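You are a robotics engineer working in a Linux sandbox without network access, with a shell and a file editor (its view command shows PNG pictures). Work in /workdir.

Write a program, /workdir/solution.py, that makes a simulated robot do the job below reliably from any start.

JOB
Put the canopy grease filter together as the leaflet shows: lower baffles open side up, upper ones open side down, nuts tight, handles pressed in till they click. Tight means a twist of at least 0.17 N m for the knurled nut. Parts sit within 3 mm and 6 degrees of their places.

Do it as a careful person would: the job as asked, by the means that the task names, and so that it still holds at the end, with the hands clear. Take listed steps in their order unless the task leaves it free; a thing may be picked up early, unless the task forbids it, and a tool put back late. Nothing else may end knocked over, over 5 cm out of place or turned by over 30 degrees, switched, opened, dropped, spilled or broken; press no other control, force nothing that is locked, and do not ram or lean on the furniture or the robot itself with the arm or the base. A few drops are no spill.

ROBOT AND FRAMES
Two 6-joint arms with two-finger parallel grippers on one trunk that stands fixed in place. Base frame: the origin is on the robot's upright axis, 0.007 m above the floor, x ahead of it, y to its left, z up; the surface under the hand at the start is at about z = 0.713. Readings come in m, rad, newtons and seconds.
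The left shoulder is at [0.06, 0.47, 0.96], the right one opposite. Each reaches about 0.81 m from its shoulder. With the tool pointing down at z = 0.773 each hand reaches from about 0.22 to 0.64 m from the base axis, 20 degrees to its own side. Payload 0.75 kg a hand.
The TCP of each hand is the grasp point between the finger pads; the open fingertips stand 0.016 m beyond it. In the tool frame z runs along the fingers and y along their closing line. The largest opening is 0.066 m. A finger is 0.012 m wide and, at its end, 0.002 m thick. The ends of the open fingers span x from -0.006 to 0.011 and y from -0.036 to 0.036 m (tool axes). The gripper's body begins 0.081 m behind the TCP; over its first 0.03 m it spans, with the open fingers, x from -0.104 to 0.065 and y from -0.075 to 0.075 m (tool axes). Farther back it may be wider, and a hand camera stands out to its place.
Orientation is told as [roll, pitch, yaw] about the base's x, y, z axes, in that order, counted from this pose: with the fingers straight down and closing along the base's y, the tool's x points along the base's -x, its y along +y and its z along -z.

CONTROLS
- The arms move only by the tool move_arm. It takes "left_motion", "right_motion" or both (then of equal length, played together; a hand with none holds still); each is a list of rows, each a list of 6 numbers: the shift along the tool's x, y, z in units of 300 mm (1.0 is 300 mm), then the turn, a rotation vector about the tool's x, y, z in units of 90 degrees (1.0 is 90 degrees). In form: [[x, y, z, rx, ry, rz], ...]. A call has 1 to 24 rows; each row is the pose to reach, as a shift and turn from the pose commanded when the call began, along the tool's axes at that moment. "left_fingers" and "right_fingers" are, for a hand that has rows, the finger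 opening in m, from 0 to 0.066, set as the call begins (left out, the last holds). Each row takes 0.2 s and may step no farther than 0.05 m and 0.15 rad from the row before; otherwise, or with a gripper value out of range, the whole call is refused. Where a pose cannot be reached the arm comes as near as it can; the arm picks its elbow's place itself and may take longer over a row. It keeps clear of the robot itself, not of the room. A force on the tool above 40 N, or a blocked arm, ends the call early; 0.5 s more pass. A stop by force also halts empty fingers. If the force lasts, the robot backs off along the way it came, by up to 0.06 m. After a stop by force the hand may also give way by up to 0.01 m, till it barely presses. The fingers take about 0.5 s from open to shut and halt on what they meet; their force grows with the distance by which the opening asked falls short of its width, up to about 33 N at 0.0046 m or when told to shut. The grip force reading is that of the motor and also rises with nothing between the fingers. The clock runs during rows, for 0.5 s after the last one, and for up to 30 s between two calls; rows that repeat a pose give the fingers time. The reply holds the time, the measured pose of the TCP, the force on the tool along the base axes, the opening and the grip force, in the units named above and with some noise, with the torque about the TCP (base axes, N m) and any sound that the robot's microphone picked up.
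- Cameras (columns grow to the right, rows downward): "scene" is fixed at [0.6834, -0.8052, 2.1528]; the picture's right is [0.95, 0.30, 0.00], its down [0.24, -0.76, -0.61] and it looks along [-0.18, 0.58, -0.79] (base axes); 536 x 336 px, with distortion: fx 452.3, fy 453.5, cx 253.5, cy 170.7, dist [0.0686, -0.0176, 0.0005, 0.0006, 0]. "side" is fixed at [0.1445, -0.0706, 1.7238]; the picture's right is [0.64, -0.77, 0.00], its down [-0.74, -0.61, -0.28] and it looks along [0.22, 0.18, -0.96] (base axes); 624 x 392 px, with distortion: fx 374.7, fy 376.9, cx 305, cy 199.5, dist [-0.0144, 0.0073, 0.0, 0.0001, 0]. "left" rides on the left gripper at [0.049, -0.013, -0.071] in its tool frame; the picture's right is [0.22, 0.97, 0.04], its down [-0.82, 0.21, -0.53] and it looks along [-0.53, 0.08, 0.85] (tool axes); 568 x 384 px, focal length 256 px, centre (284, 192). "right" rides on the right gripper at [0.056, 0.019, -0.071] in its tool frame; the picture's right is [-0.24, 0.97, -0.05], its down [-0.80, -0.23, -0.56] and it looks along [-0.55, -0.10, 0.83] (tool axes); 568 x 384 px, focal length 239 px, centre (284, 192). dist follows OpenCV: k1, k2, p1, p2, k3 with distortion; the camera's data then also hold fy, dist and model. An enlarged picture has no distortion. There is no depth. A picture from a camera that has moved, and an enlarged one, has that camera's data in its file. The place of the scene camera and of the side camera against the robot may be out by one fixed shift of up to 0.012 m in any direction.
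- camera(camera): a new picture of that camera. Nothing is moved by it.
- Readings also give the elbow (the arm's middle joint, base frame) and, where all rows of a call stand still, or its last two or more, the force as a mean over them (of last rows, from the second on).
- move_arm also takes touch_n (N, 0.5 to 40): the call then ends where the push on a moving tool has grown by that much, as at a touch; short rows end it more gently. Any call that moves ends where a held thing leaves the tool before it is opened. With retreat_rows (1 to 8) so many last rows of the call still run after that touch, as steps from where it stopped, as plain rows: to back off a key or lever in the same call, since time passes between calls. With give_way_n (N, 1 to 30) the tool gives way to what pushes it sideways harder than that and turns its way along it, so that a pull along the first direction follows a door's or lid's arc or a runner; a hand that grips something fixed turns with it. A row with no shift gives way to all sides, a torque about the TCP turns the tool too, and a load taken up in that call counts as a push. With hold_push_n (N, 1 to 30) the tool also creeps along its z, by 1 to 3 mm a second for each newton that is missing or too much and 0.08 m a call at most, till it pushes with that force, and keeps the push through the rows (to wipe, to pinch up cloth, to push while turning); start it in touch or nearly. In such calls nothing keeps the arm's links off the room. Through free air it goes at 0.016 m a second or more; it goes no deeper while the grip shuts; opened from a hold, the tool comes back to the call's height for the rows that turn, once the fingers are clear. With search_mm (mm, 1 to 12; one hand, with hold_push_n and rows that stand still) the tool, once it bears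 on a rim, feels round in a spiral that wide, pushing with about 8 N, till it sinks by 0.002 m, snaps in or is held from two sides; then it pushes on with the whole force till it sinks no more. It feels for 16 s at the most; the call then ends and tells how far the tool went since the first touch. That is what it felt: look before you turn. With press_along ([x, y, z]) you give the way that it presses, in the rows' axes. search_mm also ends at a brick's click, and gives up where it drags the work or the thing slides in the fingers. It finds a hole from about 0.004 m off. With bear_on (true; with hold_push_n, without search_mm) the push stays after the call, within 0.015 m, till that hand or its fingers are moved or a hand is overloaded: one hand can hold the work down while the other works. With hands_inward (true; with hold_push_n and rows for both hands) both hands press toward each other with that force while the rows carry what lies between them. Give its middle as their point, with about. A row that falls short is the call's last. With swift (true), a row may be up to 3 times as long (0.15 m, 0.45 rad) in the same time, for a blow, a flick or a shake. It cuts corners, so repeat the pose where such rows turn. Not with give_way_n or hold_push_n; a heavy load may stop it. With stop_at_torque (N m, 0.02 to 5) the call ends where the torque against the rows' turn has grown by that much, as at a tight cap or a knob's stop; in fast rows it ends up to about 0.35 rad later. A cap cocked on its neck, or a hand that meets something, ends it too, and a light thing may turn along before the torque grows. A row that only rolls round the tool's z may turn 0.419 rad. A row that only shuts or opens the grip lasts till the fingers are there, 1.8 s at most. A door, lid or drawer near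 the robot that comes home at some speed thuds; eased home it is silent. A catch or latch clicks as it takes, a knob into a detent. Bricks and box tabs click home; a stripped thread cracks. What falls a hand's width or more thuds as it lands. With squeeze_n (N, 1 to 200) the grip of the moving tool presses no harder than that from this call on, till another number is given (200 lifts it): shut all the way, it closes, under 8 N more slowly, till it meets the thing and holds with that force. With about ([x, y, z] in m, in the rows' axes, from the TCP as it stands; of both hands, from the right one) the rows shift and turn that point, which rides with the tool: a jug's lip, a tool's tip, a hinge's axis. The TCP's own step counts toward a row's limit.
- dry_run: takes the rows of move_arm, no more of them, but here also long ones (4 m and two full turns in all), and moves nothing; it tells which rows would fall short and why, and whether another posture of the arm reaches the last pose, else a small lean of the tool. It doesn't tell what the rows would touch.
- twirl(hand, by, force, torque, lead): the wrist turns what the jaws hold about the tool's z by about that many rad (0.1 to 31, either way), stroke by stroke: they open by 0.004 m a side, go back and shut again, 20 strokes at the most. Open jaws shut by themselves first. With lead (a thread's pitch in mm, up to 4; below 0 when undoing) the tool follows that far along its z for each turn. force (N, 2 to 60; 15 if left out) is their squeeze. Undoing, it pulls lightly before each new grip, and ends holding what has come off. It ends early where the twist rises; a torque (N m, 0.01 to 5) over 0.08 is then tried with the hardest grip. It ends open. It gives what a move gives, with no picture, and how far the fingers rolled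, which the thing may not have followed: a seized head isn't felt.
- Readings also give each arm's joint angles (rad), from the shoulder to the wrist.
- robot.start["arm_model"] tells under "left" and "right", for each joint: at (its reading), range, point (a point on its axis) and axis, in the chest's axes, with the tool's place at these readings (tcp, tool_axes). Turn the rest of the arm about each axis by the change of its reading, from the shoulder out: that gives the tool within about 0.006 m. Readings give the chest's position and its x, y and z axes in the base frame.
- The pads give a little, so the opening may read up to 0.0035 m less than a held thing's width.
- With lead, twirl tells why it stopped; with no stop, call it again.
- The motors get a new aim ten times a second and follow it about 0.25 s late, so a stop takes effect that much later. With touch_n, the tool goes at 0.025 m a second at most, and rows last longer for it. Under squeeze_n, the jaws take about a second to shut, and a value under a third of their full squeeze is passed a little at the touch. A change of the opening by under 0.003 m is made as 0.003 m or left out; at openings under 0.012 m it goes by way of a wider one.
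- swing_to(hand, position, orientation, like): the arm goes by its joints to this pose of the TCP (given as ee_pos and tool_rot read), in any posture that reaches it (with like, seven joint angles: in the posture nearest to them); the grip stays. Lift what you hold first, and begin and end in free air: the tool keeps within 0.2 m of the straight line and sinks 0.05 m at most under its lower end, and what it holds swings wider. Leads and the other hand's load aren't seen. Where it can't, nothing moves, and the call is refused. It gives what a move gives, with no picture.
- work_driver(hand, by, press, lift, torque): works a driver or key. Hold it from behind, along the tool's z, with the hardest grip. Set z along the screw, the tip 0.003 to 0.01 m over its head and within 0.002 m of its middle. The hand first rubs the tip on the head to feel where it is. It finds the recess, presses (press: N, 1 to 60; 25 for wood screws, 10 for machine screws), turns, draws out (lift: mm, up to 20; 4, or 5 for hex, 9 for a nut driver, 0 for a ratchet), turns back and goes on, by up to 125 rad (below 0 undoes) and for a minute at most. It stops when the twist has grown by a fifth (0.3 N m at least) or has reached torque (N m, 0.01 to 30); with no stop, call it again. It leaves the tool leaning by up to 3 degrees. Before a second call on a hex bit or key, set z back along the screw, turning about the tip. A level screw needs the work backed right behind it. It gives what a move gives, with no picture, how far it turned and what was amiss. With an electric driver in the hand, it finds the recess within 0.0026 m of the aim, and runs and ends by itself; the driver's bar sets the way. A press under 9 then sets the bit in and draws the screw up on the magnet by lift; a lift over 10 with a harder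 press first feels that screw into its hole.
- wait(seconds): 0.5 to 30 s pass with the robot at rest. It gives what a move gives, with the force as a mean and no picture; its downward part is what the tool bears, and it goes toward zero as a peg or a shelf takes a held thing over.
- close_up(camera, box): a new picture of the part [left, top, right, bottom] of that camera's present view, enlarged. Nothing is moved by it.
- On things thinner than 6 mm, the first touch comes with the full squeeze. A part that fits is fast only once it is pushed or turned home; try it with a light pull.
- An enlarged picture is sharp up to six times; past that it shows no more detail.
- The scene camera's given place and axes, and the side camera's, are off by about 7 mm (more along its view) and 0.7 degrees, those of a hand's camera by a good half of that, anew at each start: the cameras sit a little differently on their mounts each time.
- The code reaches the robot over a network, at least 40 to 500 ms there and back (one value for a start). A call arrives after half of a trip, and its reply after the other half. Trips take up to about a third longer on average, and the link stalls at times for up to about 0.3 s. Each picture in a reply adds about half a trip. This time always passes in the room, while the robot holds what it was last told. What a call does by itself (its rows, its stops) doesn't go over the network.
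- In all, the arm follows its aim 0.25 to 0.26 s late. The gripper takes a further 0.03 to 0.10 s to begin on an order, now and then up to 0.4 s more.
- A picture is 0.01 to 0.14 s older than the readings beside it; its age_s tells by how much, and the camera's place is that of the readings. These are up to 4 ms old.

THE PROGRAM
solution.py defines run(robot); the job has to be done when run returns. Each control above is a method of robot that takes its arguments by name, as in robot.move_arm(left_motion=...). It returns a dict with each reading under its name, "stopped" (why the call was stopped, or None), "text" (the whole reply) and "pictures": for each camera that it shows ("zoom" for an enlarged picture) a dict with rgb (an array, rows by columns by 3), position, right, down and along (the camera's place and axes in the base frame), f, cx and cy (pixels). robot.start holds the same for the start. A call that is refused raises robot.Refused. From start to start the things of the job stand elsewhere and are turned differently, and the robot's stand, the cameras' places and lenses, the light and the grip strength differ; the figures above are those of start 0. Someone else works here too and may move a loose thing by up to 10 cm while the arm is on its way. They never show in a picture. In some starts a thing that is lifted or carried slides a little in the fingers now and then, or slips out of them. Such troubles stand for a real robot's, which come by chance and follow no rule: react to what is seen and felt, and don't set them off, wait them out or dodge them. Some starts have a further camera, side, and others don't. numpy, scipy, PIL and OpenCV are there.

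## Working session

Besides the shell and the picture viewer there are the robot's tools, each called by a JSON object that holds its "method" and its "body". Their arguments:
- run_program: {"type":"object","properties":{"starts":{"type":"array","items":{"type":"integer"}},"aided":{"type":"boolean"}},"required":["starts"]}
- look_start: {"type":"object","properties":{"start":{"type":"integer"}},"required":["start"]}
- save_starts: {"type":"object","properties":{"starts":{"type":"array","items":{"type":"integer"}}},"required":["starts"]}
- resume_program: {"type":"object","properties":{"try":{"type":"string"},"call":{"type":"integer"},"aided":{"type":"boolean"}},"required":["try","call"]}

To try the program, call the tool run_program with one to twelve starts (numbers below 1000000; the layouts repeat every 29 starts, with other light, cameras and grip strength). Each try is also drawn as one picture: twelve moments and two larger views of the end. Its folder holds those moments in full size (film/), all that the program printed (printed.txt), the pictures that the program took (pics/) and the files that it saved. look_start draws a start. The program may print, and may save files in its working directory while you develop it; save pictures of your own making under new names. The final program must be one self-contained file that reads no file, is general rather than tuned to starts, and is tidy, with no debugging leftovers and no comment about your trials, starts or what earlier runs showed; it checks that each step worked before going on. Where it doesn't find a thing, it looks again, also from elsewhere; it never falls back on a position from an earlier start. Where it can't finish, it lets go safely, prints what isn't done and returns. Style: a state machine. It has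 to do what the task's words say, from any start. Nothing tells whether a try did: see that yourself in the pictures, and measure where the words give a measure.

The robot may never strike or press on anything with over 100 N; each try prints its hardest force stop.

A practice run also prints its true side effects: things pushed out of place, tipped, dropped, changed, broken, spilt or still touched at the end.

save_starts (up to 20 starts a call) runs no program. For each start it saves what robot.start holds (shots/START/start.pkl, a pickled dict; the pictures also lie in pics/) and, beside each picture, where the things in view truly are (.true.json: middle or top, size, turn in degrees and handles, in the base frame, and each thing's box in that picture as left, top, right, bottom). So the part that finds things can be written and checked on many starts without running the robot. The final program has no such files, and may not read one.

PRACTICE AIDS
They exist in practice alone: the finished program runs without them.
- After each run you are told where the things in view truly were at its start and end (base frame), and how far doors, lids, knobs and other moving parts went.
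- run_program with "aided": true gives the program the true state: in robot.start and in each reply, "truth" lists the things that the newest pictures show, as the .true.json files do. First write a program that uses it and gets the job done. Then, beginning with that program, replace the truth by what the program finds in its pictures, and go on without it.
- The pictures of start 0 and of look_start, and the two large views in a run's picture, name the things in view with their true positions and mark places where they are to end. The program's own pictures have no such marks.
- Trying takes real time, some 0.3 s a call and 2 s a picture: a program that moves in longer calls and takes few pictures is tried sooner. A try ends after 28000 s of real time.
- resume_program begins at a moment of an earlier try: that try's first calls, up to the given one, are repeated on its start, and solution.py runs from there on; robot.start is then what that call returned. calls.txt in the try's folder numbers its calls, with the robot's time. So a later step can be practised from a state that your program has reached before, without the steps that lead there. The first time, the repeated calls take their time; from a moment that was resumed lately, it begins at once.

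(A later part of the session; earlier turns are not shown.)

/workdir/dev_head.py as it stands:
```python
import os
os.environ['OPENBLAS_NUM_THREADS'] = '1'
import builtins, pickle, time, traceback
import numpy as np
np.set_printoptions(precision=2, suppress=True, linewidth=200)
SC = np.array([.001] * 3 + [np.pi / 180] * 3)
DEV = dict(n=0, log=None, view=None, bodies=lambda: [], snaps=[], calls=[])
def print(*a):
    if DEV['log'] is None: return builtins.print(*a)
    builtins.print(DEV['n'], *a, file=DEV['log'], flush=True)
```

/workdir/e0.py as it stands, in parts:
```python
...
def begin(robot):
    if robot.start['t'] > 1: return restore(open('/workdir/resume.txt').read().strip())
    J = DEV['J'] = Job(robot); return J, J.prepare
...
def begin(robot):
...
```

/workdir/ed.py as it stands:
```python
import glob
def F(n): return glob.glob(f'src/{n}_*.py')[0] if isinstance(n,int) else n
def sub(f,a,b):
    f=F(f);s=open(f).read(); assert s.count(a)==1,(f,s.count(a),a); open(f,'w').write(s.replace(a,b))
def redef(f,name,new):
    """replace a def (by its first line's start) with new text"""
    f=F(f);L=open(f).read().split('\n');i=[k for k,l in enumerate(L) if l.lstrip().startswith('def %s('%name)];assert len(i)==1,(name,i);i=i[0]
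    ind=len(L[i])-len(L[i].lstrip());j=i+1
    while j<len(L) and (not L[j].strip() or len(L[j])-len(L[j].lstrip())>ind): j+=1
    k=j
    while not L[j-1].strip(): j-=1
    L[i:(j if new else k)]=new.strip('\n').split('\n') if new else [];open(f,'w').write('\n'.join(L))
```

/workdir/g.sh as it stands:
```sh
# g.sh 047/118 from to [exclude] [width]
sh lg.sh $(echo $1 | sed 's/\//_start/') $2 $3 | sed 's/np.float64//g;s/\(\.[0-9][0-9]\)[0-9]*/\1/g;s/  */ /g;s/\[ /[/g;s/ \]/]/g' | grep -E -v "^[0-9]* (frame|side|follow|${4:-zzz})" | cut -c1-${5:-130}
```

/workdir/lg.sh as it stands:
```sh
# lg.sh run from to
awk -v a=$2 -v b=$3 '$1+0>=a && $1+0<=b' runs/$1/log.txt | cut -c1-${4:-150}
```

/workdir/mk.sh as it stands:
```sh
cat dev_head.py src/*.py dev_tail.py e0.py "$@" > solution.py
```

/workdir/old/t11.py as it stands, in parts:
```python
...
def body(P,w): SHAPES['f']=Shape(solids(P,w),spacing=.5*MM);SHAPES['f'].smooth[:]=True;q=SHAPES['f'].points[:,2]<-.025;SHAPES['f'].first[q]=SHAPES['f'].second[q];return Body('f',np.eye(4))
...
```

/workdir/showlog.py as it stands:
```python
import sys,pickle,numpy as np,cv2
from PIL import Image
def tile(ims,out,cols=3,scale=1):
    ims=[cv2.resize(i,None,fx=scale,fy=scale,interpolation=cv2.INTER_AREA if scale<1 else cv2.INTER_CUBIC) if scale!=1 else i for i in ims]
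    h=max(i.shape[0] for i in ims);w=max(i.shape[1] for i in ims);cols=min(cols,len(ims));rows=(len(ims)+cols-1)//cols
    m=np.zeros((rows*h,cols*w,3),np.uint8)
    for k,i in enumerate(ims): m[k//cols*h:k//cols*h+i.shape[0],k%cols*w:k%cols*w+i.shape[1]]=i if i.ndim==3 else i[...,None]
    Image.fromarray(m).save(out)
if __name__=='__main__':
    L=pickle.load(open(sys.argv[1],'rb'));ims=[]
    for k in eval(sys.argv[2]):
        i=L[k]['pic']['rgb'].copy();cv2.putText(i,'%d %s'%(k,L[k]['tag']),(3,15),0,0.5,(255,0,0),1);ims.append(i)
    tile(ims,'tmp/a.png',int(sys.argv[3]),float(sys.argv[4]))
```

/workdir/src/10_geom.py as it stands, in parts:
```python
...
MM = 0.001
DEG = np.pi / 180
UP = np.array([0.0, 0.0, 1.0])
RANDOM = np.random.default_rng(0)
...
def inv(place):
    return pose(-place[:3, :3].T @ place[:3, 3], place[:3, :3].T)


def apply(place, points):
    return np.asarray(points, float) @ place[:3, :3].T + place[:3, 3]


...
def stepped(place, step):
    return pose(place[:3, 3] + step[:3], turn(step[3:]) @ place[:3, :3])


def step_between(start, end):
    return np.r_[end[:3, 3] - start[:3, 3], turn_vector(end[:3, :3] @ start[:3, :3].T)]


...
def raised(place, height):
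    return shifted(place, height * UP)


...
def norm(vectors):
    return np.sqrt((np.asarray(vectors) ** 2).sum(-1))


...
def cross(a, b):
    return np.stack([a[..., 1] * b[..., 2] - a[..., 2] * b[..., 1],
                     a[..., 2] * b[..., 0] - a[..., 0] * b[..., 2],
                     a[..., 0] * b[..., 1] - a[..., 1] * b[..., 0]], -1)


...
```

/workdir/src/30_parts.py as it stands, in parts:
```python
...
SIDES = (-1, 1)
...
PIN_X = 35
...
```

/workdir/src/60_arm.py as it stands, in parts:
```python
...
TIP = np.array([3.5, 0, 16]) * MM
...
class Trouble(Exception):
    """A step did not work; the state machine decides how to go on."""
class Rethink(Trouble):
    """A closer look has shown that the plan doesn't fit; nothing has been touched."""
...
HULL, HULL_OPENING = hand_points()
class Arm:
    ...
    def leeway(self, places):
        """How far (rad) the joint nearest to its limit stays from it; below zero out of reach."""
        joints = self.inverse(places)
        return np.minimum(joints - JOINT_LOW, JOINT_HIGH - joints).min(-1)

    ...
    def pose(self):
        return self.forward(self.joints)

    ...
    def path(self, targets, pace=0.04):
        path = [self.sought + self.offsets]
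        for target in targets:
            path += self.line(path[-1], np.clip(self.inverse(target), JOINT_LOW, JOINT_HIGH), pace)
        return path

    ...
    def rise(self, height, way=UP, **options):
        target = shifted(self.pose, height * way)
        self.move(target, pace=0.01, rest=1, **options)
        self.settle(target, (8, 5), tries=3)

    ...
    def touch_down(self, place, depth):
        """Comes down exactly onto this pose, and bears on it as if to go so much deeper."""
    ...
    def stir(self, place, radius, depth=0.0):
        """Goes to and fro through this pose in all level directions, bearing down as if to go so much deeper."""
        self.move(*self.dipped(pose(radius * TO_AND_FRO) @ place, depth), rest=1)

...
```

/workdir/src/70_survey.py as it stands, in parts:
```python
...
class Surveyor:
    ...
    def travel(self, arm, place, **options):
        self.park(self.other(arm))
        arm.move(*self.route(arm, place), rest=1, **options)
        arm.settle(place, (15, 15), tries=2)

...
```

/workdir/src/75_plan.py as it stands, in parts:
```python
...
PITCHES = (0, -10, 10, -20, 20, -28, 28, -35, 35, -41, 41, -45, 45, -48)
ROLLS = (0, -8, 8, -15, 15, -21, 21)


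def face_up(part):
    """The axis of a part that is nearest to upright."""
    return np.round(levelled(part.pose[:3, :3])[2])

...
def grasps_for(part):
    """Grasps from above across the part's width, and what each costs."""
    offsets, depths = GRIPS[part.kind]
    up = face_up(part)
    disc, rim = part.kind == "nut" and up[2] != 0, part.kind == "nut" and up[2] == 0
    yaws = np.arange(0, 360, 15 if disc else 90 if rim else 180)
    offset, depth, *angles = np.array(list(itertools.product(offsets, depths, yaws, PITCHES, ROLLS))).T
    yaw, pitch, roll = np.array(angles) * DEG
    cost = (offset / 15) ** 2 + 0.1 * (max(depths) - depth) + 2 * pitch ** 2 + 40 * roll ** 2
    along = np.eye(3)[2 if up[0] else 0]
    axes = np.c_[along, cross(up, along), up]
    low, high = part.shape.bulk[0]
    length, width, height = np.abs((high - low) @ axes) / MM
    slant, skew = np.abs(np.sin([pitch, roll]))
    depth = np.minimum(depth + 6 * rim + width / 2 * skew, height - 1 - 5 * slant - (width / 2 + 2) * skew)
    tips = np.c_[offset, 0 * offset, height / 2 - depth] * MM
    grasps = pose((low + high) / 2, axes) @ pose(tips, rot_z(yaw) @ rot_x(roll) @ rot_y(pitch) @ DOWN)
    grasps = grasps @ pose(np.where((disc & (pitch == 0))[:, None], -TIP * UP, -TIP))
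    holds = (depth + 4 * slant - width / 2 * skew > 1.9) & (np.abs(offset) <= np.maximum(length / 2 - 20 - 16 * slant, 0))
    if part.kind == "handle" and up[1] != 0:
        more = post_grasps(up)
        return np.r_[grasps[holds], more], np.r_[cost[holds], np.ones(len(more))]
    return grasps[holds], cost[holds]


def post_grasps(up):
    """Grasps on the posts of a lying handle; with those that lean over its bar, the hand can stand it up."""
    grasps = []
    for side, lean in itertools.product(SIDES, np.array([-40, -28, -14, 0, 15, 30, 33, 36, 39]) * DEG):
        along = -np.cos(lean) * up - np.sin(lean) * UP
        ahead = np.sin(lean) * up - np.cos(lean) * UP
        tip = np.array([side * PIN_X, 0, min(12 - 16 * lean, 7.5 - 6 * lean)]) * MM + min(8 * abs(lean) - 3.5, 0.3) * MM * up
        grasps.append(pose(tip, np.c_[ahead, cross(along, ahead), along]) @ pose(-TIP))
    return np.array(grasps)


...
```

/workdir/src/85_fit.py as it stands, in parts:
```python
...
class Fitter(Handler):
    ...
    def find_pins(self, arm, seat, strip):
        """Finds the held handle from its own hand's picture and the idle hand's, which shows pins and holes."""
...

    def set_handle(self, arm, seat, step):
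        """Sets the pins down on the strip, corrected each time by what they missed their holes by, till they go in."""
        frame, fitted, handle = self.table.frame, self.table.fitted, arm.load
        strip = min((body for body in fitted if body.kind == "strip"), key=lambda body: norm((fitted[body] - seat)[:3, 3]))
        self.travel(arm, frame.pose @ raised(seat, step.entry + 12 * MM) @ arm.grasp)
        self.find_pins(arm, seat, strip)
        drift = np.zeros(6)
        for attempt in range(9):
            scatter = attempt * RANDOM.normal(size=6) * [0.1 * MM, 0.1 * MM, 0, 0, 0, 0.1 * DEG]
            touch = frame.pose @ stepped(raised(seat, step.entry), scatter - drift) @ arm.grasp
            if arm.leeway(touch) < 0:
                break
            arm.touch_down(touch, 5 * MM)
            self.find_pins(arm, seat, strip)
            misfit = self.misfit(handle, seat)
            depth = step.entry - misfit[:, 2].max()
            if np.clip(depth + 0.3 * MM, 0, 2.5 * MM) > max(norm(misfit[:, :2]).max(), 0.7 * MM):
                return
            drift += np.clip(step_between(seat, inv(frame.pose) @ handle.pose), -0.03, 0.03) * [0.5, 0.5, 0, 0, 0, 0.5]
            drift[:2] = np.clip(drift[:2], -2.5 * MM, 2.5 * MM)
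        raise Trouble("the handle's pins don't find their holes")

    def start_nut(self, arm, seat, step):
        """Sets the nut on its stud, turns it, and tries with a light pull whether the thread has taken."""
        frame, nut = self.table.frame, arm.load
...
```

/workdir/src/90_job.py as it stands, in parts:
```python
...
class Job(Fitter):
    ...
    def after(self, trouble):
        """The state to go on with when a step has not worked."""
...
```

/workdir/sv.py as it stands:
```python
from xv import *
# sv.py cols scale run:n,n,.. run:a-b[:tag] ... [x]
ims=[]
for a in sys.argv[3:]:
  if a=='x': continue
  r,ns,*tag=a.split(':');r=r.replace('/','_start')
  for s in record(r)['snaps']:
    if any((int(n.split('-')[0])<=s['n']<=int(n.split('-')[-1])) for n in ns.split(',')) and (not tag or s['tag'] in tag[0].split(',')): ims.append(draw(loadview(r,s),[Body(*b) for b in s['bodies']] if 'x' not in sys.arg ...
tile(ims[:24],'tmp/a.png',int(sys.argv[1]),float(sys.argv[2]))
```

View /workdir/tmp/a.png

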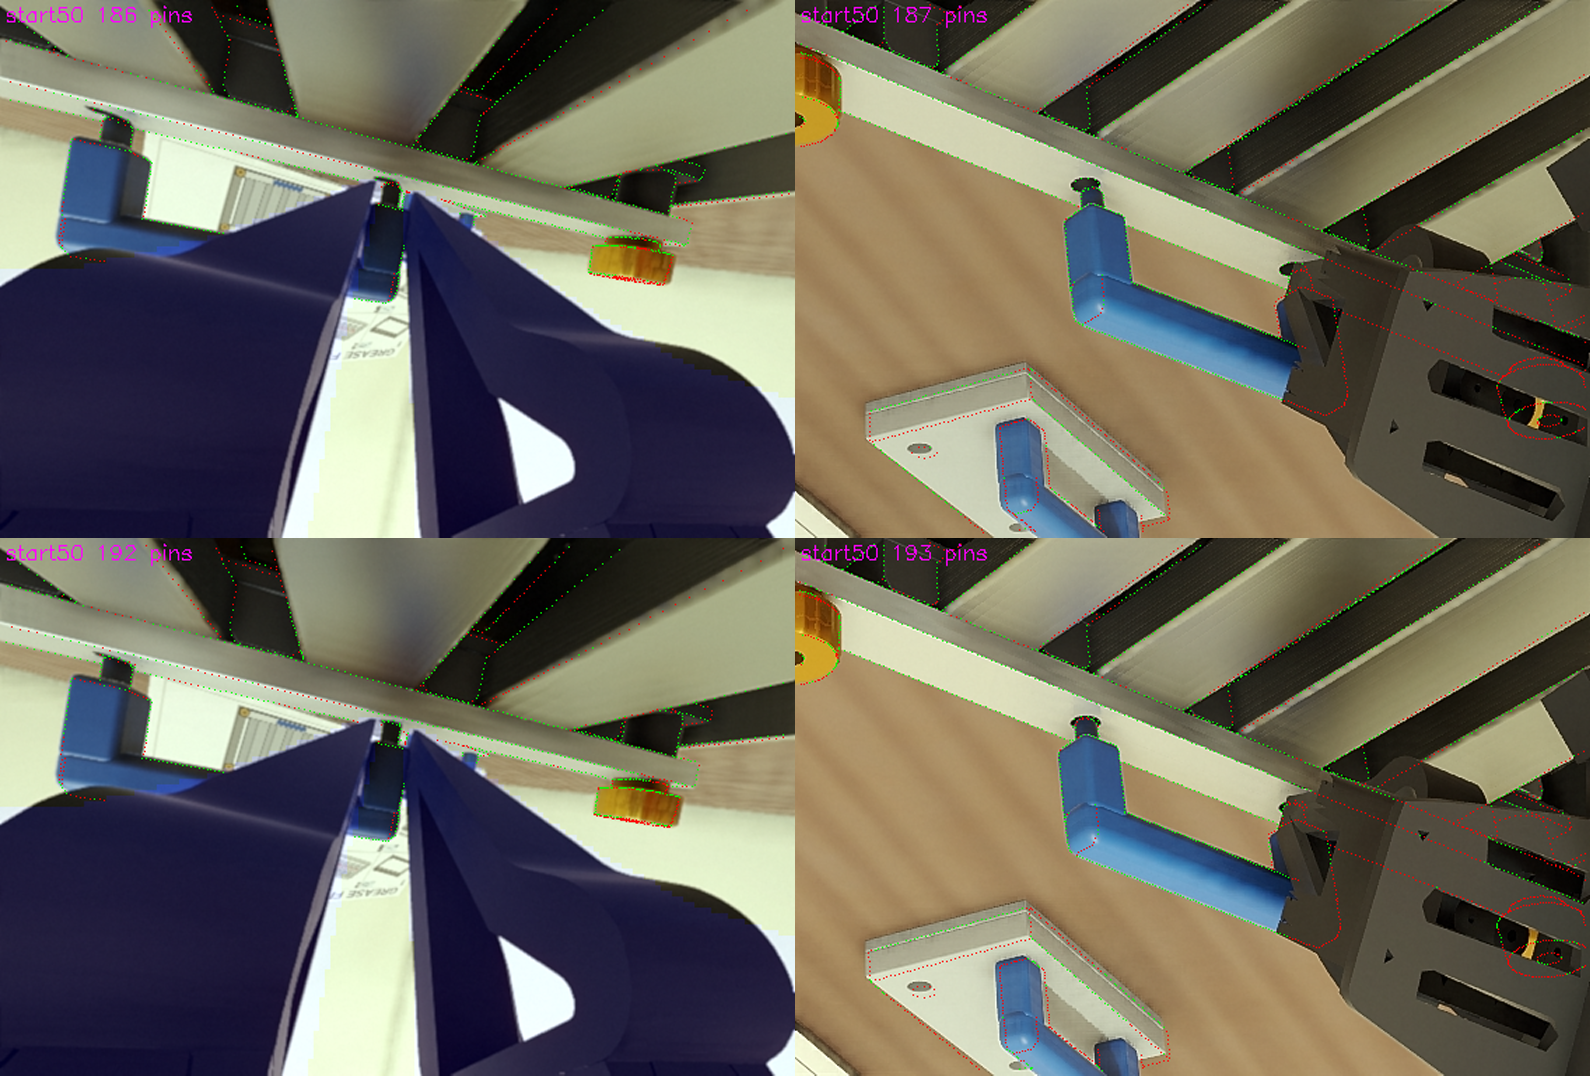

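```bash
cd /workdir && ls runs/061_start50/ck | sort -n | tr '\n' ' '; head -3 runs/061_start50/calls.txt | cut -c1-150; cat > e15.py <<'E'
def main(robot):
    J, state = begin(robot)
    J.__dict__.setdefault('changes', []); J.views = []
    def set_handle(arm, seat, step):
        self = J
        frame, fitted, handle = self.table.frame, self.table.fitted, arm.load
        strip = min((body for body in fitted if body.kind == "strip"), key=lambda body: norm((fitted[body] - seat)[:3, 3]))
        self.travel(arm, frame.pose @ raised(seat, step.entry + 12 * MM) @ arm.grasp)
        self.find_pins(arm, seat, strip)
        def show():
            p = apply(inv(frame.pose @ seat) @ handle.pose, np.array([[-35, 0, -6.6], [35, 0, -6.6]]) * MM) / MM - [[-35, 0, 0], [35, 0, 0]]
            low = apply(inv(frame.pose @ seat) @ arm.pose, HULL + arm.opening * HULL_OPENING)[:, 2].min() / MM
            return '(%.1f %.1f/%.1f z %.1f %.1f roll %.0f fing %.1f F %.0f)' % (p[0, 0], *p[:, 1], *p[:, 2], handle.pose[2, 1] / DEG, low, arm.push)
        drift = np.zeros(6)
        for attempt in range(10):
            touch = frame.pose @ stepped(raised(seat, step.entry), -drift) @ arm.grasp
            arm.touch_down(touch, 5 * MM)
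            self.find_pins(arm, seat, strip); a = show()
            drift += np.clip(step_between(seat, inv(frame.pose) @ handle.pose), -0.03, 0.03) * [0.5, 0.5, 0, 0, 0, 0.5]
            drift[:2] = np.clip(drift[:2], -2.5 * MM, 2.5 * MM)
            r = (1.5, 2.5)[attempt % 2]
            arm.stir(touch, r * MM, 5 * MM)
            self.find_pins(arm, seat, strip)
            builtins.print(r, a, show())
        raise SystemError
    J.set_handle = set_handle
    try:
        while state:
            try: state = state()
            except Trouble as t: state = J.after(t)
    except SystemError: pass
E
sh mk.sh e15.py; printf '/workdir/runs/061_start50/ck/1178.pkl\n/workdir/runs/057_start49/ck/944.pkl\n' > resume.txt; ls runs/057_start49/ck/944.pkl
```

```text
1032.pkl 1044.pkl 1062.pkl 1080.pkl 1159.pkl 1178.pkl 1255.pkl 1268.pkl 1344.pkl 1357.pkl 1432.pkl 1459.pkl 1537.pkl 1566.pkl 1646.pkl 1676.pkl 1753.pkl 1801.pkl 1878.pkl 1926.pkl 1 3.3 s move_arm
2 5.5 s move_arm
3 5.8 s close_up
runs/057_start49/ck/944.pkl
```

{"method": "resume_program", "body": {"try": "061_start50", "call": 1178}}

```text
start 50: the program ran to its end; ended at 2488 s after 107 calls; force stops 0; side effects: gf bar2 is still touched; gf handle2 is still touched; picture: runs/062_start50/film.png
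truly, at the start (base frame, m): 
truly, at the end (base frame, m): filter frame middle [0.352, -0.038, 0.75], turned -60.0 degrees; baffle middle [0.377, -0.079, 0.735], turned -60.0 degrees; baffle middle [0.401, -0.121, 0.735], turned -60.0 degrees; baffle middle [0.329, 0.004, 0.735], turned -60.0 degrees; baffle middle [0.352, -0.037, 0.735], turned -60.0 degrees; baffle middle [0.305, 0.046, 0.735], turned -60.0 degrees; baffle middle [0.388, -0.099, 0.754], turned -60.0 degrees; baffle middle [0.364, -0.058, 0.754], turned 120.0 degrees; baffle middle [0.34, -0.017, 0.754], turned 120.0 degrees; baffle middle [0.316, 0.025, 0.754], turned -60.0 degrees; spacer comb middle [0.279, -0.079, 0.751], turned -60.0 degrees; clamp bar middle [0.279, -0.079, 0.765], turned -60.0 degrees; spacer comb middle [0.426, 0.005, 0.751], turned -60.0 degrees; clamp bar middle [0.427, 0.005, 0.765], turned 120.0 degrees; filter handle middle [0.531, 0.196, 0.746], turned 96.0 degrees; filter handle middle [0.426, 0.006, 0.786], turned 121.0 degrees
1.5 (-1.2 0.5/0.1 z -0.0 -0.3 roll -0 fing -1.8 F 10) (-1.0 0.2/-0.1 z 0.3 -0.1 roll 0 fing -0.7 F -2)
2.5 (0.5 -0.6/-0.1 z 0.9 0.9 roll 0 fing 0.0 F 3) (-0.0 -0.1/-0.3 z 0.5 0.1 roll 0 fing -1.4 F -3)
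1.5 (1.3 -0.7/-0.2 z 1.2 0.5 roll 0 fing -0.8 F 8) (-0.9 -1.5/-0.2 z 1.2 0.3 roll 1 fing -2.2 F -3)
2.5 (-1.3 1.4/0.2 z 0.2 0.3 roll 0 fing -3.6 F 6) (-0.8 0.3/-0.6 z 0.4 0.3 roll 0 fing -3.3 F -2)
1.5 (-0.4 -2.6/-1.4 z 1.3 0.9 roll 1 fing -1.9 F 5) (0.1 -1.9/-1.2 z 1.3 0.8 roll 0 fing -2.4 F -4)
2.5 (0.1 1.2/1.4 z 0.3 0.4 roll 0 fing -3.5 F 8) (0.4 1.0/0.6 z 0.6 0.4 roll 0 fing -3.1 F -4)
1.5 (-1.6 1.1/0.5 z 0.9 0.3 roll 1 fing -2.4 F 6) (-0.3 0.9/0.3 z 0.1 0.4 roll 0 fing -3.1 F -3)
2.5 (1.1 -1.1/-1.2 z 1.3 0.6 roll 0 fing -2.0 F 8) (0.6 -1.6/-1.8 z 1.7 0.6 roll -0 fing -2.1 F -3)
1.5 (-0.1 -0.3/-0.1 z 0.9 0.5 roll 1 fing -1.3 F 4) (0.3 -0.2/-0.4 z 0.8 0.5 roll 0 fing -1.6 F -4)
2.5 (0.2 0.7/0.5 z 0.7 0.6 roll 0 fing -1.5 F 6) (0.1 0.2/0.5 z 0.2 0.6 roll 1 fing -1.8 F -2)
calls 107 real 505 cpu 14
```

```bash
cd /workdir && cat > /tmp/pg.py <<'E'
import sys;sys.path.insert(0,'.')
from xv import *
P=builtins.print
for f in sorted(sum([glob.glob(f'runs/{p}_start*/log.txt') for p in sys.argv[1:]],[])):
    g=None
    for l in open(f):
        v=[np.array(x.replace(',',' ').split(),float) for x in re.findall(r'\[([-\d. ,e]*?)\]',l)]
        if '==' in l or 'Setback' in l:
            if g is not None: P(*out, l.split('Setback: the')[1].strip()[:22] if 'Setback' in l else '')
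            g=None
        if '== fetch handles' in l and abs(v[1][0])>30:
            a=v[2];ah=np.cross(a,[1,0,0]);g=pose(v[1]*MM,np.c_[ah,np.cross(a,ah),a]);out=[f[5:8]+'/'+f.split('start')[1][:-8]+':'+l.split()[0],'z%.1f'%v[1][2]]
        elif g is not None and (' load [' in l or ' pins [' in l):
            g=inv(stepped(np.eye(4),v[1]*SC))@g
            low=apply(g,[[5*MM,0,0],[-5*MM,0,0]])[:,2].min()/MM
            out.append('%.1f'%low+('[y%.1f]'%(g[1,3]/MM*np.sign(-g[1,2])) if 'load' in l else '(%.1f)'%v[2][[2,5]].max()))
E
python /tmp/pg.py 051 054 055 057 061 062
```

```text
051/146:1086 z1.1 -3.5[y0.4] -3.5(6.4) -3.5(-0.8) -2.9(-1.0) -2.8(-0.2) -3.4(0.1) -3.5(-0.8) -2.8(-0.1) -3.4(-0.3) -3.6(0.5) -3.3(-0.9) handle does not lie in
051/149:1046 z1.1 -4.5[y1.0] -5.5(10.7) -5.3(0.5) -5.6(-0.6) -5.5(0.6) -5.5(-0.7) 
051/151:959 z1.1 -3.5[y0.9] -3.9(6.8) -3.7(-0.9) -4.0(0.4) -3.9(-0.8) 
054/147:927 z1.1 -3.1[y-0.2] -3.7(8.3) -3.4(-0.7) -2.8(0.5) -2.8(-0.8) -3.3(-1.1) 
054/152:1096 z1.9 -0.9[y-0.4] -1.1[y-0.6] 
054/152:1112 z1.1 -2.7[y1.8] -2.7(7.0) -2.7(0.1) -2.7(-0.7) -2.5(-0.7) handle does not lie in
054/157:1067 z1.1 -3.8[y1.2] -3.7(7.0) -2.6(0.2) -4.2(0.8) -2.6(-0.1) -2.7(0.3) -3.4(-0.6) -2.9(0.3) -2.6(-1.1) -2.6(0.3) -2.5(0.2) handle's pins don't fi
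054/157:1157 z1.1 -2.8[y0.9] -3.1(11.0) -3.0(-0.7) 
054/160:849 z9.0 3.2[y-2.0] 2.9[y-2.2] 
054/160:864 z1.1 -3.4[y1.7] -3.3(9.3) -3.2(-1.4) 
054/162:915 z1.1 -3.7[y2.2] -3.9(10.4) -3.8(0.8) -3.8(0.1) -3.8(-1.0) 
055/161:1148 z1.1 -2.6[y0.7] -3.1(9.3) -3.2(-0.4) -3.3(-1.0) -3.2(-1.0) -3.3(-0.1) -3.2(-0.4) -3.2(0.8) -3.1(-0.8) -3.1(-0.7) -3.3(-0.3) -3.1(-1.2) -3.2(-1.1) -3.1(0.6) handle's pins don't fi
055/161:1246 z1.1 -3.6[y0.7] -4.0(10.6) -3.9(-2.2) 
055/20:991 z1.1 -4.7[y1.2] -4.6(8.0) -4.8(0.1) -4.9(0.5) -4.8(0.0) -4.8(0.0) -4.9(0.1) -4.9(0.2) -4.9(0.1) -4.8(0.4) -4.9(0.5) handle's pins don't fi
055/20:1079 z1.1 -3.3[y1.8] -3.3(12.7) -3.3(-1.6) -3.3(-1.8) -3.3(-1.5) -3.3(-1.9) -3.2(-2.1) 
055/21:1001 z1.1 -3.8[y2.3] -3.9(9.0) -3.7(0.0) -3.7(-0.1) -3.7(0.9) -3.6(0.9) -3.6(-0.0) -3.8(1.0) -3.8(0.8) -3.5(0.1) -3.6(-0.1) handle's pins don't fi
055/21:1088 z2.8 -0.7[y-0.7] -0.9(10.2) -0.7(-2.0) -0.6(-4.8) 
055/23:905 z1.1 -3.1[y1.3] -2.9(13.2) -3.3(-1.3) -3.2(-1.4) -3.1(-0.0) -3.2(-0.3) -3.2(-1.6) -3.1(-2.1) -3.1(-0.2) -3.1(0.5) -3.3(-1.2) -3.3(-1.5) -3.1(0.8) -3.1(1.3) handle's pins don't fi
055/23:1002 z1.1 -3.4[y1.0] -3.6(14.8) -3.7(-1.0) -3.7(-0.9) -3.7(-0.9) -3.7(-1.1) -3.7(-0.7) -3.7(-0.7) -3.7(-1.1) -3.6(-0.3) -3.8(0.8) -3.8(-0.3) -3.7(0.7) -3.8(-1.0) -3.8(-0.8) handle's pins don't fi
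055/23:1102 z1.1 -3.2[y1.6] -3.0(11.8) -3.1(-0.7) -3.1(-0.6) -3.2(-1.4) -3.2(-1.5) -3.2(-1.1) -3.1(-1.4) -3.2(-1.3) -3.2(-1.4) -3.2(-1.2) -3.2(-1.4) -3.1(-1.4) -3.2(-1.3) -3.2(-1.0) -3.3(-1.2) -3.2(0.8) handle's pins don't fi
055/23:1220 z1.1 -3.1[y0.9] -3.2(17.4) -3.4(-0.6) -3.3(1.0) -3.3(-1.4) -3.3(-1.4) -3.3(-0.6) -3.3(-1.5) -3.3(-1.2) -3.2(-0.3) -3.3(1.0) -3.3(0.7) -3.4(0.0) handle's pins don't fi
055/23:1325 z1.1 -3.5[y0.7] -3.7(13.6) -3.9(-0.8) -3.9(-0.8) -3.9(-0.6) -3.8(-0.8) -3.8(-0.8) -3.8(-0.8) -3.9(-0.7) -3.8(0.0) -3.8(-0.7) -3.9(0.0) -3.9(-0.7) -3.9(1.1) handle's pins don't fi
055/23:1432 z1.1 -3.0[y-0.0] -2.9(14.4) -3.0(-0.7) -3.0(0.8) -3.0(0.7) -3.0(-0.7) -3.0(-1.0) -2.9(-1.1) -3.0(-1.2) -3.0(-1.1) -3.1(0.7) -3.1(-0.1) -3.1(0.9) handle's pins don't fi
055/23:1545 z1.1 -2.6[y1.4] -2.5(16.4) -2.7(0.8) -2.6(-1.5) -2.7(-1.4) -2.5(-1.7) -2.6(-1.7) -2.5(-0.7) -2.6(-1.6) -2.6(-1.4) -2.6(-1.3) -2.6(0.6) -2.6(0.8) -2.6(0.7) -2.7(0.7) handle's pins don't fi
055/23:1669 z1.1 -2.5[y0.5] -2.6(11.9) -2.8(-1.6) -2.8(-1.9) -2.8(-1.7) -2.8(-1.7) -2.8(0.8) -2.8(-1.7) -2.8(-1.7) -2.8(0.7) -2.8(-1.1) -2.8(0.8) -2.8(0.1) -2.9(-1.8) -2.9(-1.6) handle's pins don't fi
057/49:944 z1.1 -5.8[y0.8] -6.1(15.6) -7.3(1.5) -7.1(1.6) -6.1(0.7) -7.3(1.5) -6.0(0.9) -6.0(1.6) -6.0(0.5) -6.0(0.3) -6.0(0.2) handle's pins don't fi
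057/49:1029 z1.1 -3.7[y0.9] -4.0(12.4) -3.9(1.0) -4.0(0.5) -3.7(1.0) -4.0(-0.1) -4.0(0.5) -4.0(0.4) -4.0(1.5) -4.1(0.4) -4.2(1.1) handle's pins don't fi
057/49:1111 z1.1 -3.3[y1.3] -2.7(4.7) -2.6(-1.7) 
057/52:953 z1.1 -2.9[y1.9] -3.3(10.7) -3.4(-1.5) 
061/50:153 z1.1 -5.3[y1.4] -6.0(8.2) -6.2(0.3) -6.0(1.2) -6.0(1.2) -6.1(-0.2) -6.2(1.3) -6.2(-0.1) -6.0(1.3) -6.1(1.2) -6.1(-0.0) handle's pins don't fi
061/50:243 z1.1 -3.6[y0.2] -4.5(12.9) -4.6(0.3) -4.4(1.2) -4.4(1.1) -4.5(1.3) -4.4(0.3) -4.6(1.2) -4.4(0.1) -4.5(1.3) -4.5(1.3) handle's pins don't fi
061/50:332 z1.1 -3.8[y1.3] -4.0(5.6) -4.6(1.3) -3.9(1.1) -3.9(1.1) -3.9(-0.3) -3.9(1.1) -3.9(-0.2) -3.9(0.7) -4.0(1.2) -4.0(1.1) handle's pins don't fi
061/50:434 z1.1 -4.4[y0.7] -4.7(11.8) -4.7(-0.2) -4.5(1.2) -4.4(0.0) -4.8(-0.1) -4.7(1.2) -4.6(0.2) -4.6(1.1) -4.8(1.3) -4.8(0.3) handle's pins don't fi
061/50:541 z1.1 -5.1[y1.4] -4.9(11.3) -5.1(0.4) -5.1(1.2) -5.1(1.1) -5.1(1.4) -5.1(0.8) -5.2(1.6) -5.1(0.6) -5.2(1.4) -5.1(1.3) handle's pins don't fi
061/50:651 z1.1 -5.2[y0.8] -5.4(9.3) -5.4(0.5) -5.3(1.1) -5.4(0.2) -5.4(1.2) -5.1(0.3) -5.4(1.1) -5.2(0.5) -5.3(1.1) -5.4(0.7) handle's pins don't fi
061/50:776 z1.1 -4.3[y0.7] -4.3(10.2) -4.2(1.4) -4.2(-0.1) -4.0(1.2) -4.1(-0.3) -4.1(-0.7) -4.1(1.3) -4.3(1.3) -4.2(0.2) -4.2(-0.7) handle's pins don't fi
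061/50:901 z1.1 -3.6[y0.4] -3.7(12.8) -3.5(-0.9) -3.4(1.1) -3.5(1.5) -3.6(1.2) -3.6(-0.3) -3.6(-0.0) -3.9(1.3) -3.7(-0.4) -4.1(1.2) handle's pins don't fi
```

```bash
cd /workdir && python sv.py 3 1.0 062/50:0-24
```

```text
(no output)
```

```bash
cd /workdir && cat > /tmp/p3.py <<'E'
import sys;sys.path.insert(0,'.')
from ed import *
redef(75,'post_grasps','''def post_grasps(up):
    """Grasps on the posts of a lying handle; with those that lean over its bar, the hand can stand it up."""
    grasps = []
    for side, (lean, height, offset) in itertools.product(SIDES, POST_GRIPS):
        along = -np.cos(lean * DEG) * up - np.sin(lean * DEG) * UP
        ahead = np.sin(lean * DEG) * up - np.cos(lean * DEG) * UP
        tip = (np.array([side * PIN_X, 0, offset]) + height * up) * MM
        grasps.append(pose(tip, np.c_[ahead, cross(along, ahead), along]) @ pose(-TIP))
    return np.array(grasps)''')
sub(75,'''ROLLS = (0, -8, 8, -15, 15, -21, 21)
''','''ROLLS = (0, -8, 8, -15, 15, -21, 21)

# For the post of a lying handle: the hand's lean, and the fingertips' height over its middle and place along it.
POST_GRIPS = ((-40, 0.3, 11.7), (-28, 0.3, 10.4), (-14, -1.5, 9), (0, -3.5, 7.5), (15, -1.4, 6),
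              (30, 0.8, 5), (33, 1, 4.5), (36, 1.1, 4), (39, 1.2, 3.5))
''')
E
python /tmp/p3.py; cat > e15.py <<'E'
def main(robot):
    J, state = begin(robot)
    J.__dict__.setdefault('changes', []); J.views = []
    N = [0]
    def set_handle(arm, seat, step):
        self = J
        frame, fitted, handle = self.table.frame, self.table.fitted, arm.load
        strip = min((body for body in fitted if body.kind == "strip"), key=lambda body: norm((fitted[body] - seat)[:3, 3]))
        self.travel(arm, frame.pose @ raised(seat, step.entry + 12 * MM) @ arm.grasp)
        self.find_pins(arm, seat, strip)
        def show():
            p = apply(inv(frame.pose @ seat) @ handle.pose, np.array([[-35, 0, -6.6], [35, 0, -6.6]]) * MM) / MM - [[-35, 0, 0], [35, 0, 0]]
            return '(%.1f %.1f/%.1f z %.1f %.1f F %.0f tip %.1f %.1f)' % (p[0, 0], *p[:, 1], *p[:, 2], arm.push, *apply(arm.grasp, TIP)[1:] / MM)
        drift = np.zeros(6); out = []
        for attempt in range(4):
            touch = frame.pose @ stepped(raised(seat, step.entry), -drift) @ arm.grasp
            arm.touch_down(touch, 5 * MM)
            self.find_pins(arm, seat, strip); a = show()
            drift += np.clip(step_between(seat, inv(frame.pose) @ handle.pose), -0.03, 0.03) * [0.5, 0.5, 0, 0, 0, 0.5]
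            drift[:2] = np.clip(drift[:2], -2.5 * MM, 2.5 * MM)
            r = (2, 3)[attempt % 2]
            arm.stir(touch, r * MM, 9 * MM)
            self.find_pins(arm, seat, strip)
            builtins.print(r, a, show())
        N[0] += 1
        if N[0] == 4: raise SystemError
        J.setbacks = 0; J.misses = []
        raise Trouble('again')
    J.set_handle = set_handle
    try:
        while state:
            try: state = state()
            except Trouble as t: builtins.print(t); state = J.after(t)
    except SystemError: pass
E
sh mk.sh e15.py
```

```text
(no output)
```

{"method": "resume_program", "body": {"try": "061_start50", "call": 1178}}

```text
start 50: the program ran to its end; ended at 2674 s after 183 calls; force stops 0; side effects: none; picture: runs/063_start50/film.png
truly, at the start (base frame, m): 
truly, at the end (base frame, m): filter frame middle [0.352, -0.036, 0.75], turned -60.0 degrees; baffle middle [0.376, -0.076, 0.735], turned -60.0 degrees; baffle middle [0.401, -0.118, 0.735], turned -60.0 degrees; baffle middle [0.328, 0.006, 0.735], turned -60.0 degrees; baffle middle [0.352, -0.035, 0.735], turned -60.0 degrees; baffle middle [0.304, 0.047, 0.735], turned -60.0 degrees; baffle middle [0.388, -0.096, 0.754], turned -60.0 degrees; baffle middle [0.364, -0.056, 0.754], turned 120.0 degrees; baffle middle [0.339, -0.015, 0.754], turned 120.0 degrees; baffle middle [0.316, 0.027, 0.754], turned -60.0 degrees; spacer comb middle [0.279, -0.078, 0.751], turned -60.0 degrees; clamp bar middle [0.279, -0.078, 0.765], turned -60.0 degrees; spacer comb middle [0.426, 0.008, 0.751], turned -60.0 degrees; clamp bar middle [0.426, 0.007, 0.765], turned 120.0 degrees; filter handle middle [0.279, -0.078, 0.78], turned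 120.0 degrees; filter handle middle [0.426, 0.007, 0.78], turned 119.0 degrees
2 (-0.2 0.8/0.5 z -3.7 -3.9 F 3 tip 5.4 3.5) (-0.4 0.9/0.2 z -4.2 -4.5 F -4 tip 5.9 3.7)
3 (-0.5 -0.5/-0.2 z 0.2 0.2 F 4 tip 5.5 3.6) (-0.1 1.8/0.9 z -4.4 -4.1 F -2 tip 5.3 3.5)
2 (0.2 -0.2/-0.1 z 0.8 -0.3 F 6 tip 5.5 3.6) (-0.3 1.0/-0.1 z -4.3 -4.8 F -1 tip 5.8 3.5)
3 (0.0 0.4/1.2 z -0.1 -0.1 F 7 tip 5.0 3.1) (-0.3 0.9/1.3 z -4.6 -3.4 F -1 tip 4.7 2.8)
again
2 (0.5 0.9/1.0 z -2.2 -1.9 F 2 tip -0.2 16.3) (0.5 0.4/0.2 z -4.2 -4.0 F -3 tip -0.3 16.3)
3 (0.6 0.3/0.2 z -3.8 -3.5 F 1 tip -0.3 16.4) (-0.4 0.1/-0.0 z -4.9 -4.5 F -2 tip -0.2 16.6)
2 (-0.9 -0.7/-0.5 z -0.2 -0.4 F 5 tip -0.2 16.5) (0.6 0.2/0.1 z -4.8 -4.4 F -1 tip -0.3 16.4)
3 (0.6 0.0/0.3 z -4.6 -4.5 F 2 tip -0.2 16.5) (0.4 -0.4/0.2 z -4.7 -4.7 F 1 tip -0.3 16.6)
again
calls 183 real 540 cpu 20
```

```bash
cd /workdir && sh g.sh 063/50 0 30 'zzz' 170; python sv.py 3 1.0 063/50:0-16
```

```text
0 resume ((0.00), '/workdir/runs/061_start50/ck/1178.pkl')
0 == fetch handles 2.93 left [0.59 0.46] [35. 1.2 3.5] [0. -0.78 -0.63]
2 confirm handle 0.73 [1.51 0.2 -0.57 0.03 0.02 -0.88]
9 take left handle room 13.0 (2, array([1.63, 0.05])) (2, array([2.11, 2.04])) w 10.5 9.4 [1.88 0.24 2.09 0.05 -0.22 -0.2]
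11 load [0.65 0.74] 0 [-0.04 -1.59 -1.73 -0.99 0.94 -0.76]
16 pins [0.76] [-0.03 -0.11 0.3 1.96 -0.24 0.55] [1.21 0.75 4.42 1.2 1.16 5.36]
22 pins [0.73 0.73] [-0.11 0.02 0.06 0.11 0.23 -0.31] [-0.17 0.77 -3.69 -0.17 0.55 -3.86]
25 pins [0.72 0.71] [-0.09 -0.32 -0.08 0.44 0.13 -0.2] [-0.36 0.91 -4.18 -0.37 0.17 -4.46]
```

View /workdir/tmp/a.png

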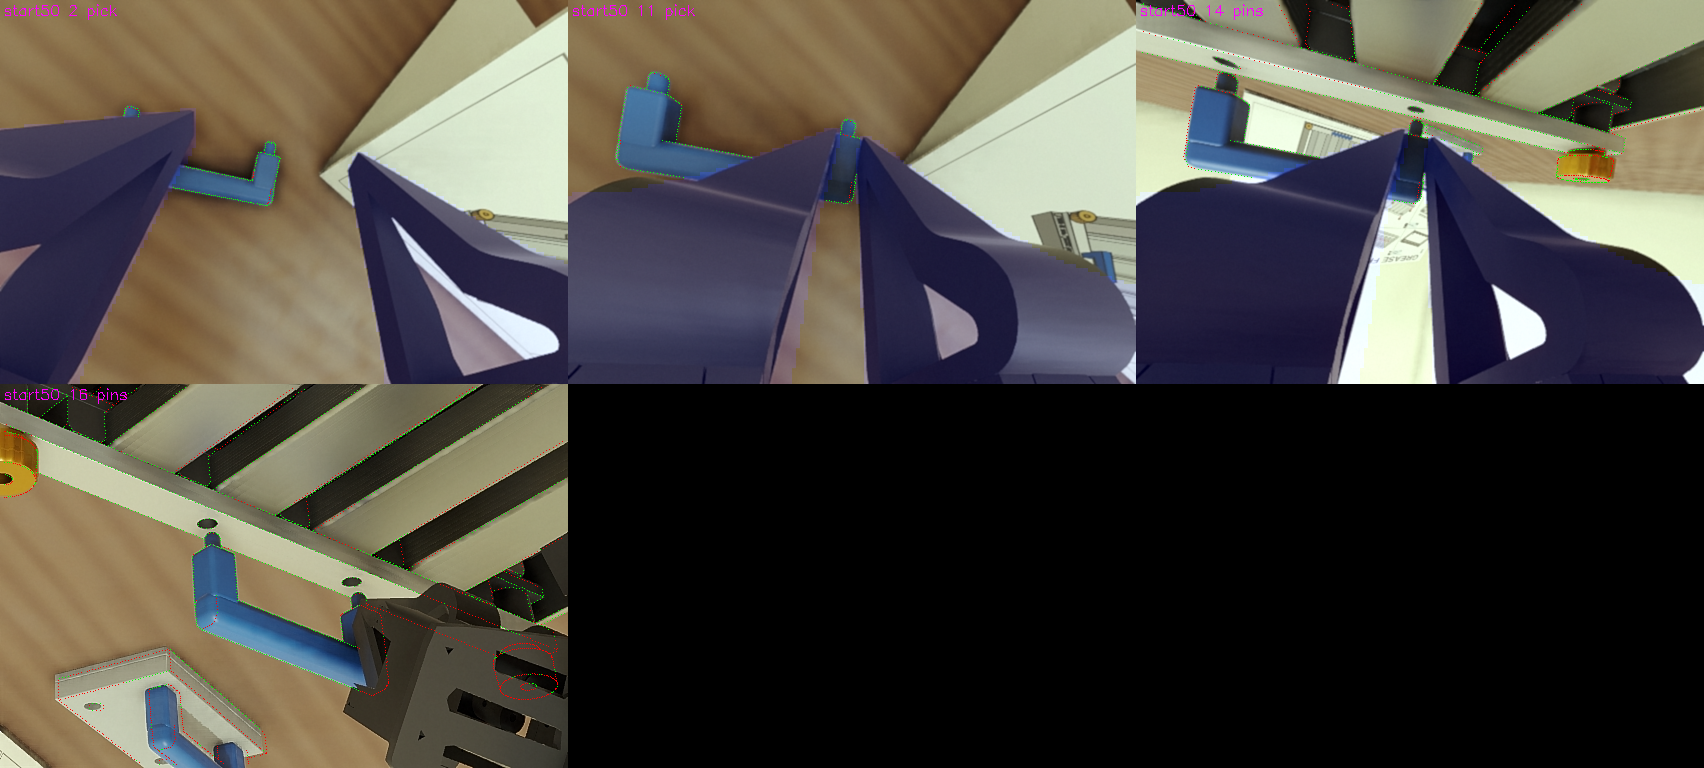

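```bash
cd /workdir && cat > e16.py <<'E'
def main(robot):
    global POST_GRIPS
    J, state = begin(robot)
    J.__dict__.setdefault('changes', []); J.views = []
    N = [0]; base = POST_GRIPS[:5]
    combos = [(39, .3, 2.5), (39, 1.2, 3.5), (39, .3, 1.1)]
    def setg():
        global POST_GRIPS
        POST_GRIPS = base + (combos[N[0] % 3],)
    setg()
    def set_handle(arm, seat, step):
        self = J
        frame, fitted, handle = self.table.frame, self.table.fitted, arm.load
        strip = min((body for body in fitted if body.kind == "strip"), key=lambda body: norm((fitted[body] - seat)[:3, 3]))
        self.travel(arm, frame.pose @ raised(seat, step.entry + 12 * MM) @ arm.grasp)
        self.find_pins(arm, seat, strip)
        def show():
            p = apply(inv(frame.pose @ seat) @ handle.pose, np.array([[-35, 0, -6.6], [35, 0, -6.6]]) * MM) / MM - [[-35, 0, 0], [35, 0, 0]]
            return '(%.1f %.1f/%.1f z %.1f %.1f F %.0f tip %.1f %.1f)' % (p[0, 0], *p[:, 1], *p[:, 2], arm.push, *apply(arm.grasp, TIP)[1:] / MM)
        touch = frame.pose @ raised(seat, step.entry) @ arm.grasp
        arm.touch_down(touch, 5 * MM)
        self.find_pins(arm, seat, strip); a = show()
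        arm.stir(touch, 2.5 * MM, 9 * MM)
        self.find_pins(arm, seat, strip)
        builtins.print(DEV['n'], combos[N[0] % 3], a, show())
        arm.rise(20 * MM)
        N[0] += 1; setg()
        if N[0] == 12: raise SystemError
        J.setbacks = J.moves = 0; J.misses = []; J.changes = []
        raise Rethink('')
    J.set_handle = set_handle
    try:
        while state:
            try: state = state()
            except Trouble as t:
                if str(t): builtins.print(t)
                state = J.after(t)
    except SystemError: pass
E
sh mk.sh e16.py
```

```text
(no output)
```

{"method": "resume_program", "body": {"try": "061_start50", "call": 1178}}

```text
start 50: the program ran to its end; ended at 2886 s after 352 calls; force stops 0; side effects: gf handle2 is still touched; picture: runs/064_start50/film.png
truly, at the start (base frame, m): 
truly, at the end (base frame, m): filter frame middle [0.351, -0.036, 0.75], turned -60.0 degrees; baffle middle [0.376, -0.076, 0.735], turned -60.0 degrees; baffle middle [0.4, -0.118, 0.735], turned -60.0 degrees; baffle middle [0.327, 0.006, 0.735], turned -60.0 degrees; baffle middle [0.351, -0.035, 0.735], turned -60.0 degrees; baffle middle [0.302, 0.047, 0.735], turned -60.0 degrees; baffle middle [0.388, -0.096, 0.754], turned -60.0 degrees; baffle middle [0.363, -0.056, 0.754], turned 121.0 degrees; baffle middle [0.338, -0.015, 0.754], turned 120.0 degrees; baffle middle [0.314, 0.027, 0.754], turned -60.0 degrees; spacer comb middle [0.278, -0.078, 0.751], turned -59.0 degrees; clamp bar middle [0.278, -0.078, 0.765], turned -60.0 degrees; spacer comb middle [0.425, 0.008, 0.751], turned -60.0 degrees; clamp bar middle [0.425, 0.007, 0.765], turned 120.0 degrees; filter handle middle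 [0.531, 0.196, 0.746], turned 96.0 degrees; filter handle middle [0.424, 0.007, 0.804], turned 121.0 degrees
25 (39, 0.3, 2.5) (-1.0 1.6/1.3 z -1.3 -1.5 F 4 tip 3.1 -0.2) (-0.2 1.1/0.5 z -1.6 -1.6 F -1 tip 3.1 -0.1)
52 (39, 1.2, 3.5) (-0.6 -0.7/-1.6 z 0.4 -0.3 F 4 tip 6.4 3.0) (-0.1 0.8/-1.0 z -4.1 -4.3 F -5 tip 6.2 2.9)
81 (39, 0.3, 1.1) (-1.1 1.7/0.5 z 0.1 -0.1 F 7 tip 3.0 -1.6) (0.1 1.6/1.0 z 0.1 0.2 F -1 tip 2.9 -1.5)
108 (39, 0.3, 2.5) (-1.0 1.0/1.0 z -3.0 -2.7 F -2 tip 5.1 2.2) (-0.3 0.4/-0.3 z -1.9 -2.2 F -5 tip 6.2 2.8)
135 (39, 1.2, 3.5) (-0.7 0.6/-0.2 z -2.8 -3.3 F 4 tip 6.3 3.9) (-1.4 0.4/-0.4 z -4.2 -4.4 F -1 tip 6.4 3.9)
163 (39, 0.3, 1.1) (-0.9 1.0/0.4 z -0.9 -1.1 F 6 tip 3.0 -0.5) (-1.7 0.8/1.1 z -1.2 -0.9 F 1 tip 2.2 -0.7)
189 (39, 0.3, 2.5) (0.1 0.7/0.8 z -0.3 -0.6 F 5 tip 3.0 -0.1) (-0.1 0.6/-0.1 z -1.9 -1.5 F -2 tip 3.1 0.0)
217 (39, 1.2, 3.5) (-2.0 0.2/0.7 z 0.7 0.4 F 3 tip 5.2 2.1) (-0.4 0.9/0.5 z -4.0 -3.9 F -5 tip 5.3 2.2)
245 (39, 0.3, 1.1) (-0.3 1.4/1.1 z -1.2 -1.0 F 1 tip 3.2 0.1) (-0.1 0.6/0.2 z -1.9 -1.7 F -4 tip 3.2 0.1)
274 (39, 0.3, 2.5) (-0.3 1.0/-0.0 z -1.8 -1.8 F 8 tip 3.4 0.0) (-1.2 0.6/0.2 z -1.9 -1.6 F -1 tip 3.1 -0.0)
320 (39, 1.2, 3.5) (-0.9 1.2/0.2 z -1.4 -1.5 F 5 tip 3.4 -0.1) (-1.6 0.6/-0.2 z -1.3 -1.5 F -2 tip 3.3 -0.1)
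351 (39, 0.3, 1.1) (-0.4 0.9/0.5 z -0.7 -1.0 F 6 tip 3.0 -0.6) (-0.9 0.5/-0.2 z -0.7 -0.9 F -2 tip 3.0 -0.6)
calls 352 real 875 cpu 29
```

```bash
cd /workdir && cat > /tmp/p4.py <<'E'
import sys;sys.path.insert(0,'.')
from ed import *
sub(75,"(30, 0.8, 5), (33, 1, 4.5), (36, 1.1, 4), (39, 1.2, 3.5))","(30, 0.8, 4), (33, 1, 3.3), (36, 1.2, 2.7), (39, 1.5, 2))")
redef(85,'set_handle','''    def set_handle(self, arm, seat, step):
        """Sets the pins down on the strip and stirs, corrected each time by what they missed their holes by, till they go in."""
        frame, fitted, handle = self.table.frame, self.table.fitted, arm.load
        strip = min((body for body in fitted if body.kind == "strip"), key=lambda body: norm((fitted[body] - seat)[:3, 3]))
        self.travel(arm, frame.pose @ raised(seat, step.entry + 12 * MM) @ arm.grasp)
        self.find_pins(arm, seat, strip)
        drift = np.zeros(6)
        for attempt, stirring in itertools.product(range(6), (False, True)):
            scatter = attempt * RANDOM.normal(size=6) * [0.1 * MM, 0.1 * MM, 0, 0, 0, 0.15 * DEG]
            touch = frame.pose @ stepped(raised(seat, step.entry), scatter - drift) @ arm.grasp
            if arm.leeway(touch) < 0:
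                break
            if stirring:
                arm.stir(touch, 2.5 * MM, 9 * MM)
            else:
                arm.touch_down(touch, 5 * MM)
            self.find_pins(arm, seat, strip)
            misfit = self.misfit(handle, seat)
            depth = step.entry - misfit[:, 2].max() + (0.3 + 0.15 * attempt if stirring else -1) * MM
            if min(depth, 2.5 * MM) > max(norm(misfit[:, :2]).max(), 0.7 * MM):
                return
            drift += np.clip(step_between(seat, inv(frame.pose) @ handle.pose), -0.03, 0.03) * [0.4, 0.4, 0, 0, 0, 0.5]
            drift[:2] = np.clip(drift[:2], -2.5 * MM, 2.5 * MM)
        raise Trouble("the handle's pins don't find their holes")''')
E
python /tmp/p4.py; cat > e16.py <<'E'
def main(robot):
    J, state = begin(robot)
    J.__dict__.setdefault('changes', []); J.views = []
    N = [0]; real = J.set_handle
    def set_handle(arm, seat, step):
        n = DEV['n']; real(arm, seat, step)
        builtins.print(DEV['n'] - n, 'z', (J.misfit(arm.load, seat)[:, 2] / MM - 6.6).round(1), 'tip', (apply(arm.grasp, TIP)[1:] / MM).round(1))
        N[0] += 1
        if N[0] >= 8: return
        arm.rise(20 * MM)
        J.setbacks = J.moves = 0; J.misses = []; J.changes = []
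        raise Rethink('')
    J.set_handle = set_handle
    while state:
        try: state = state()
        except Trouble as t:
            if str(t): builtins.print(t)
            state = J.after(t)
E
sh mk.sh e16.py
```

```text
(no output)
```

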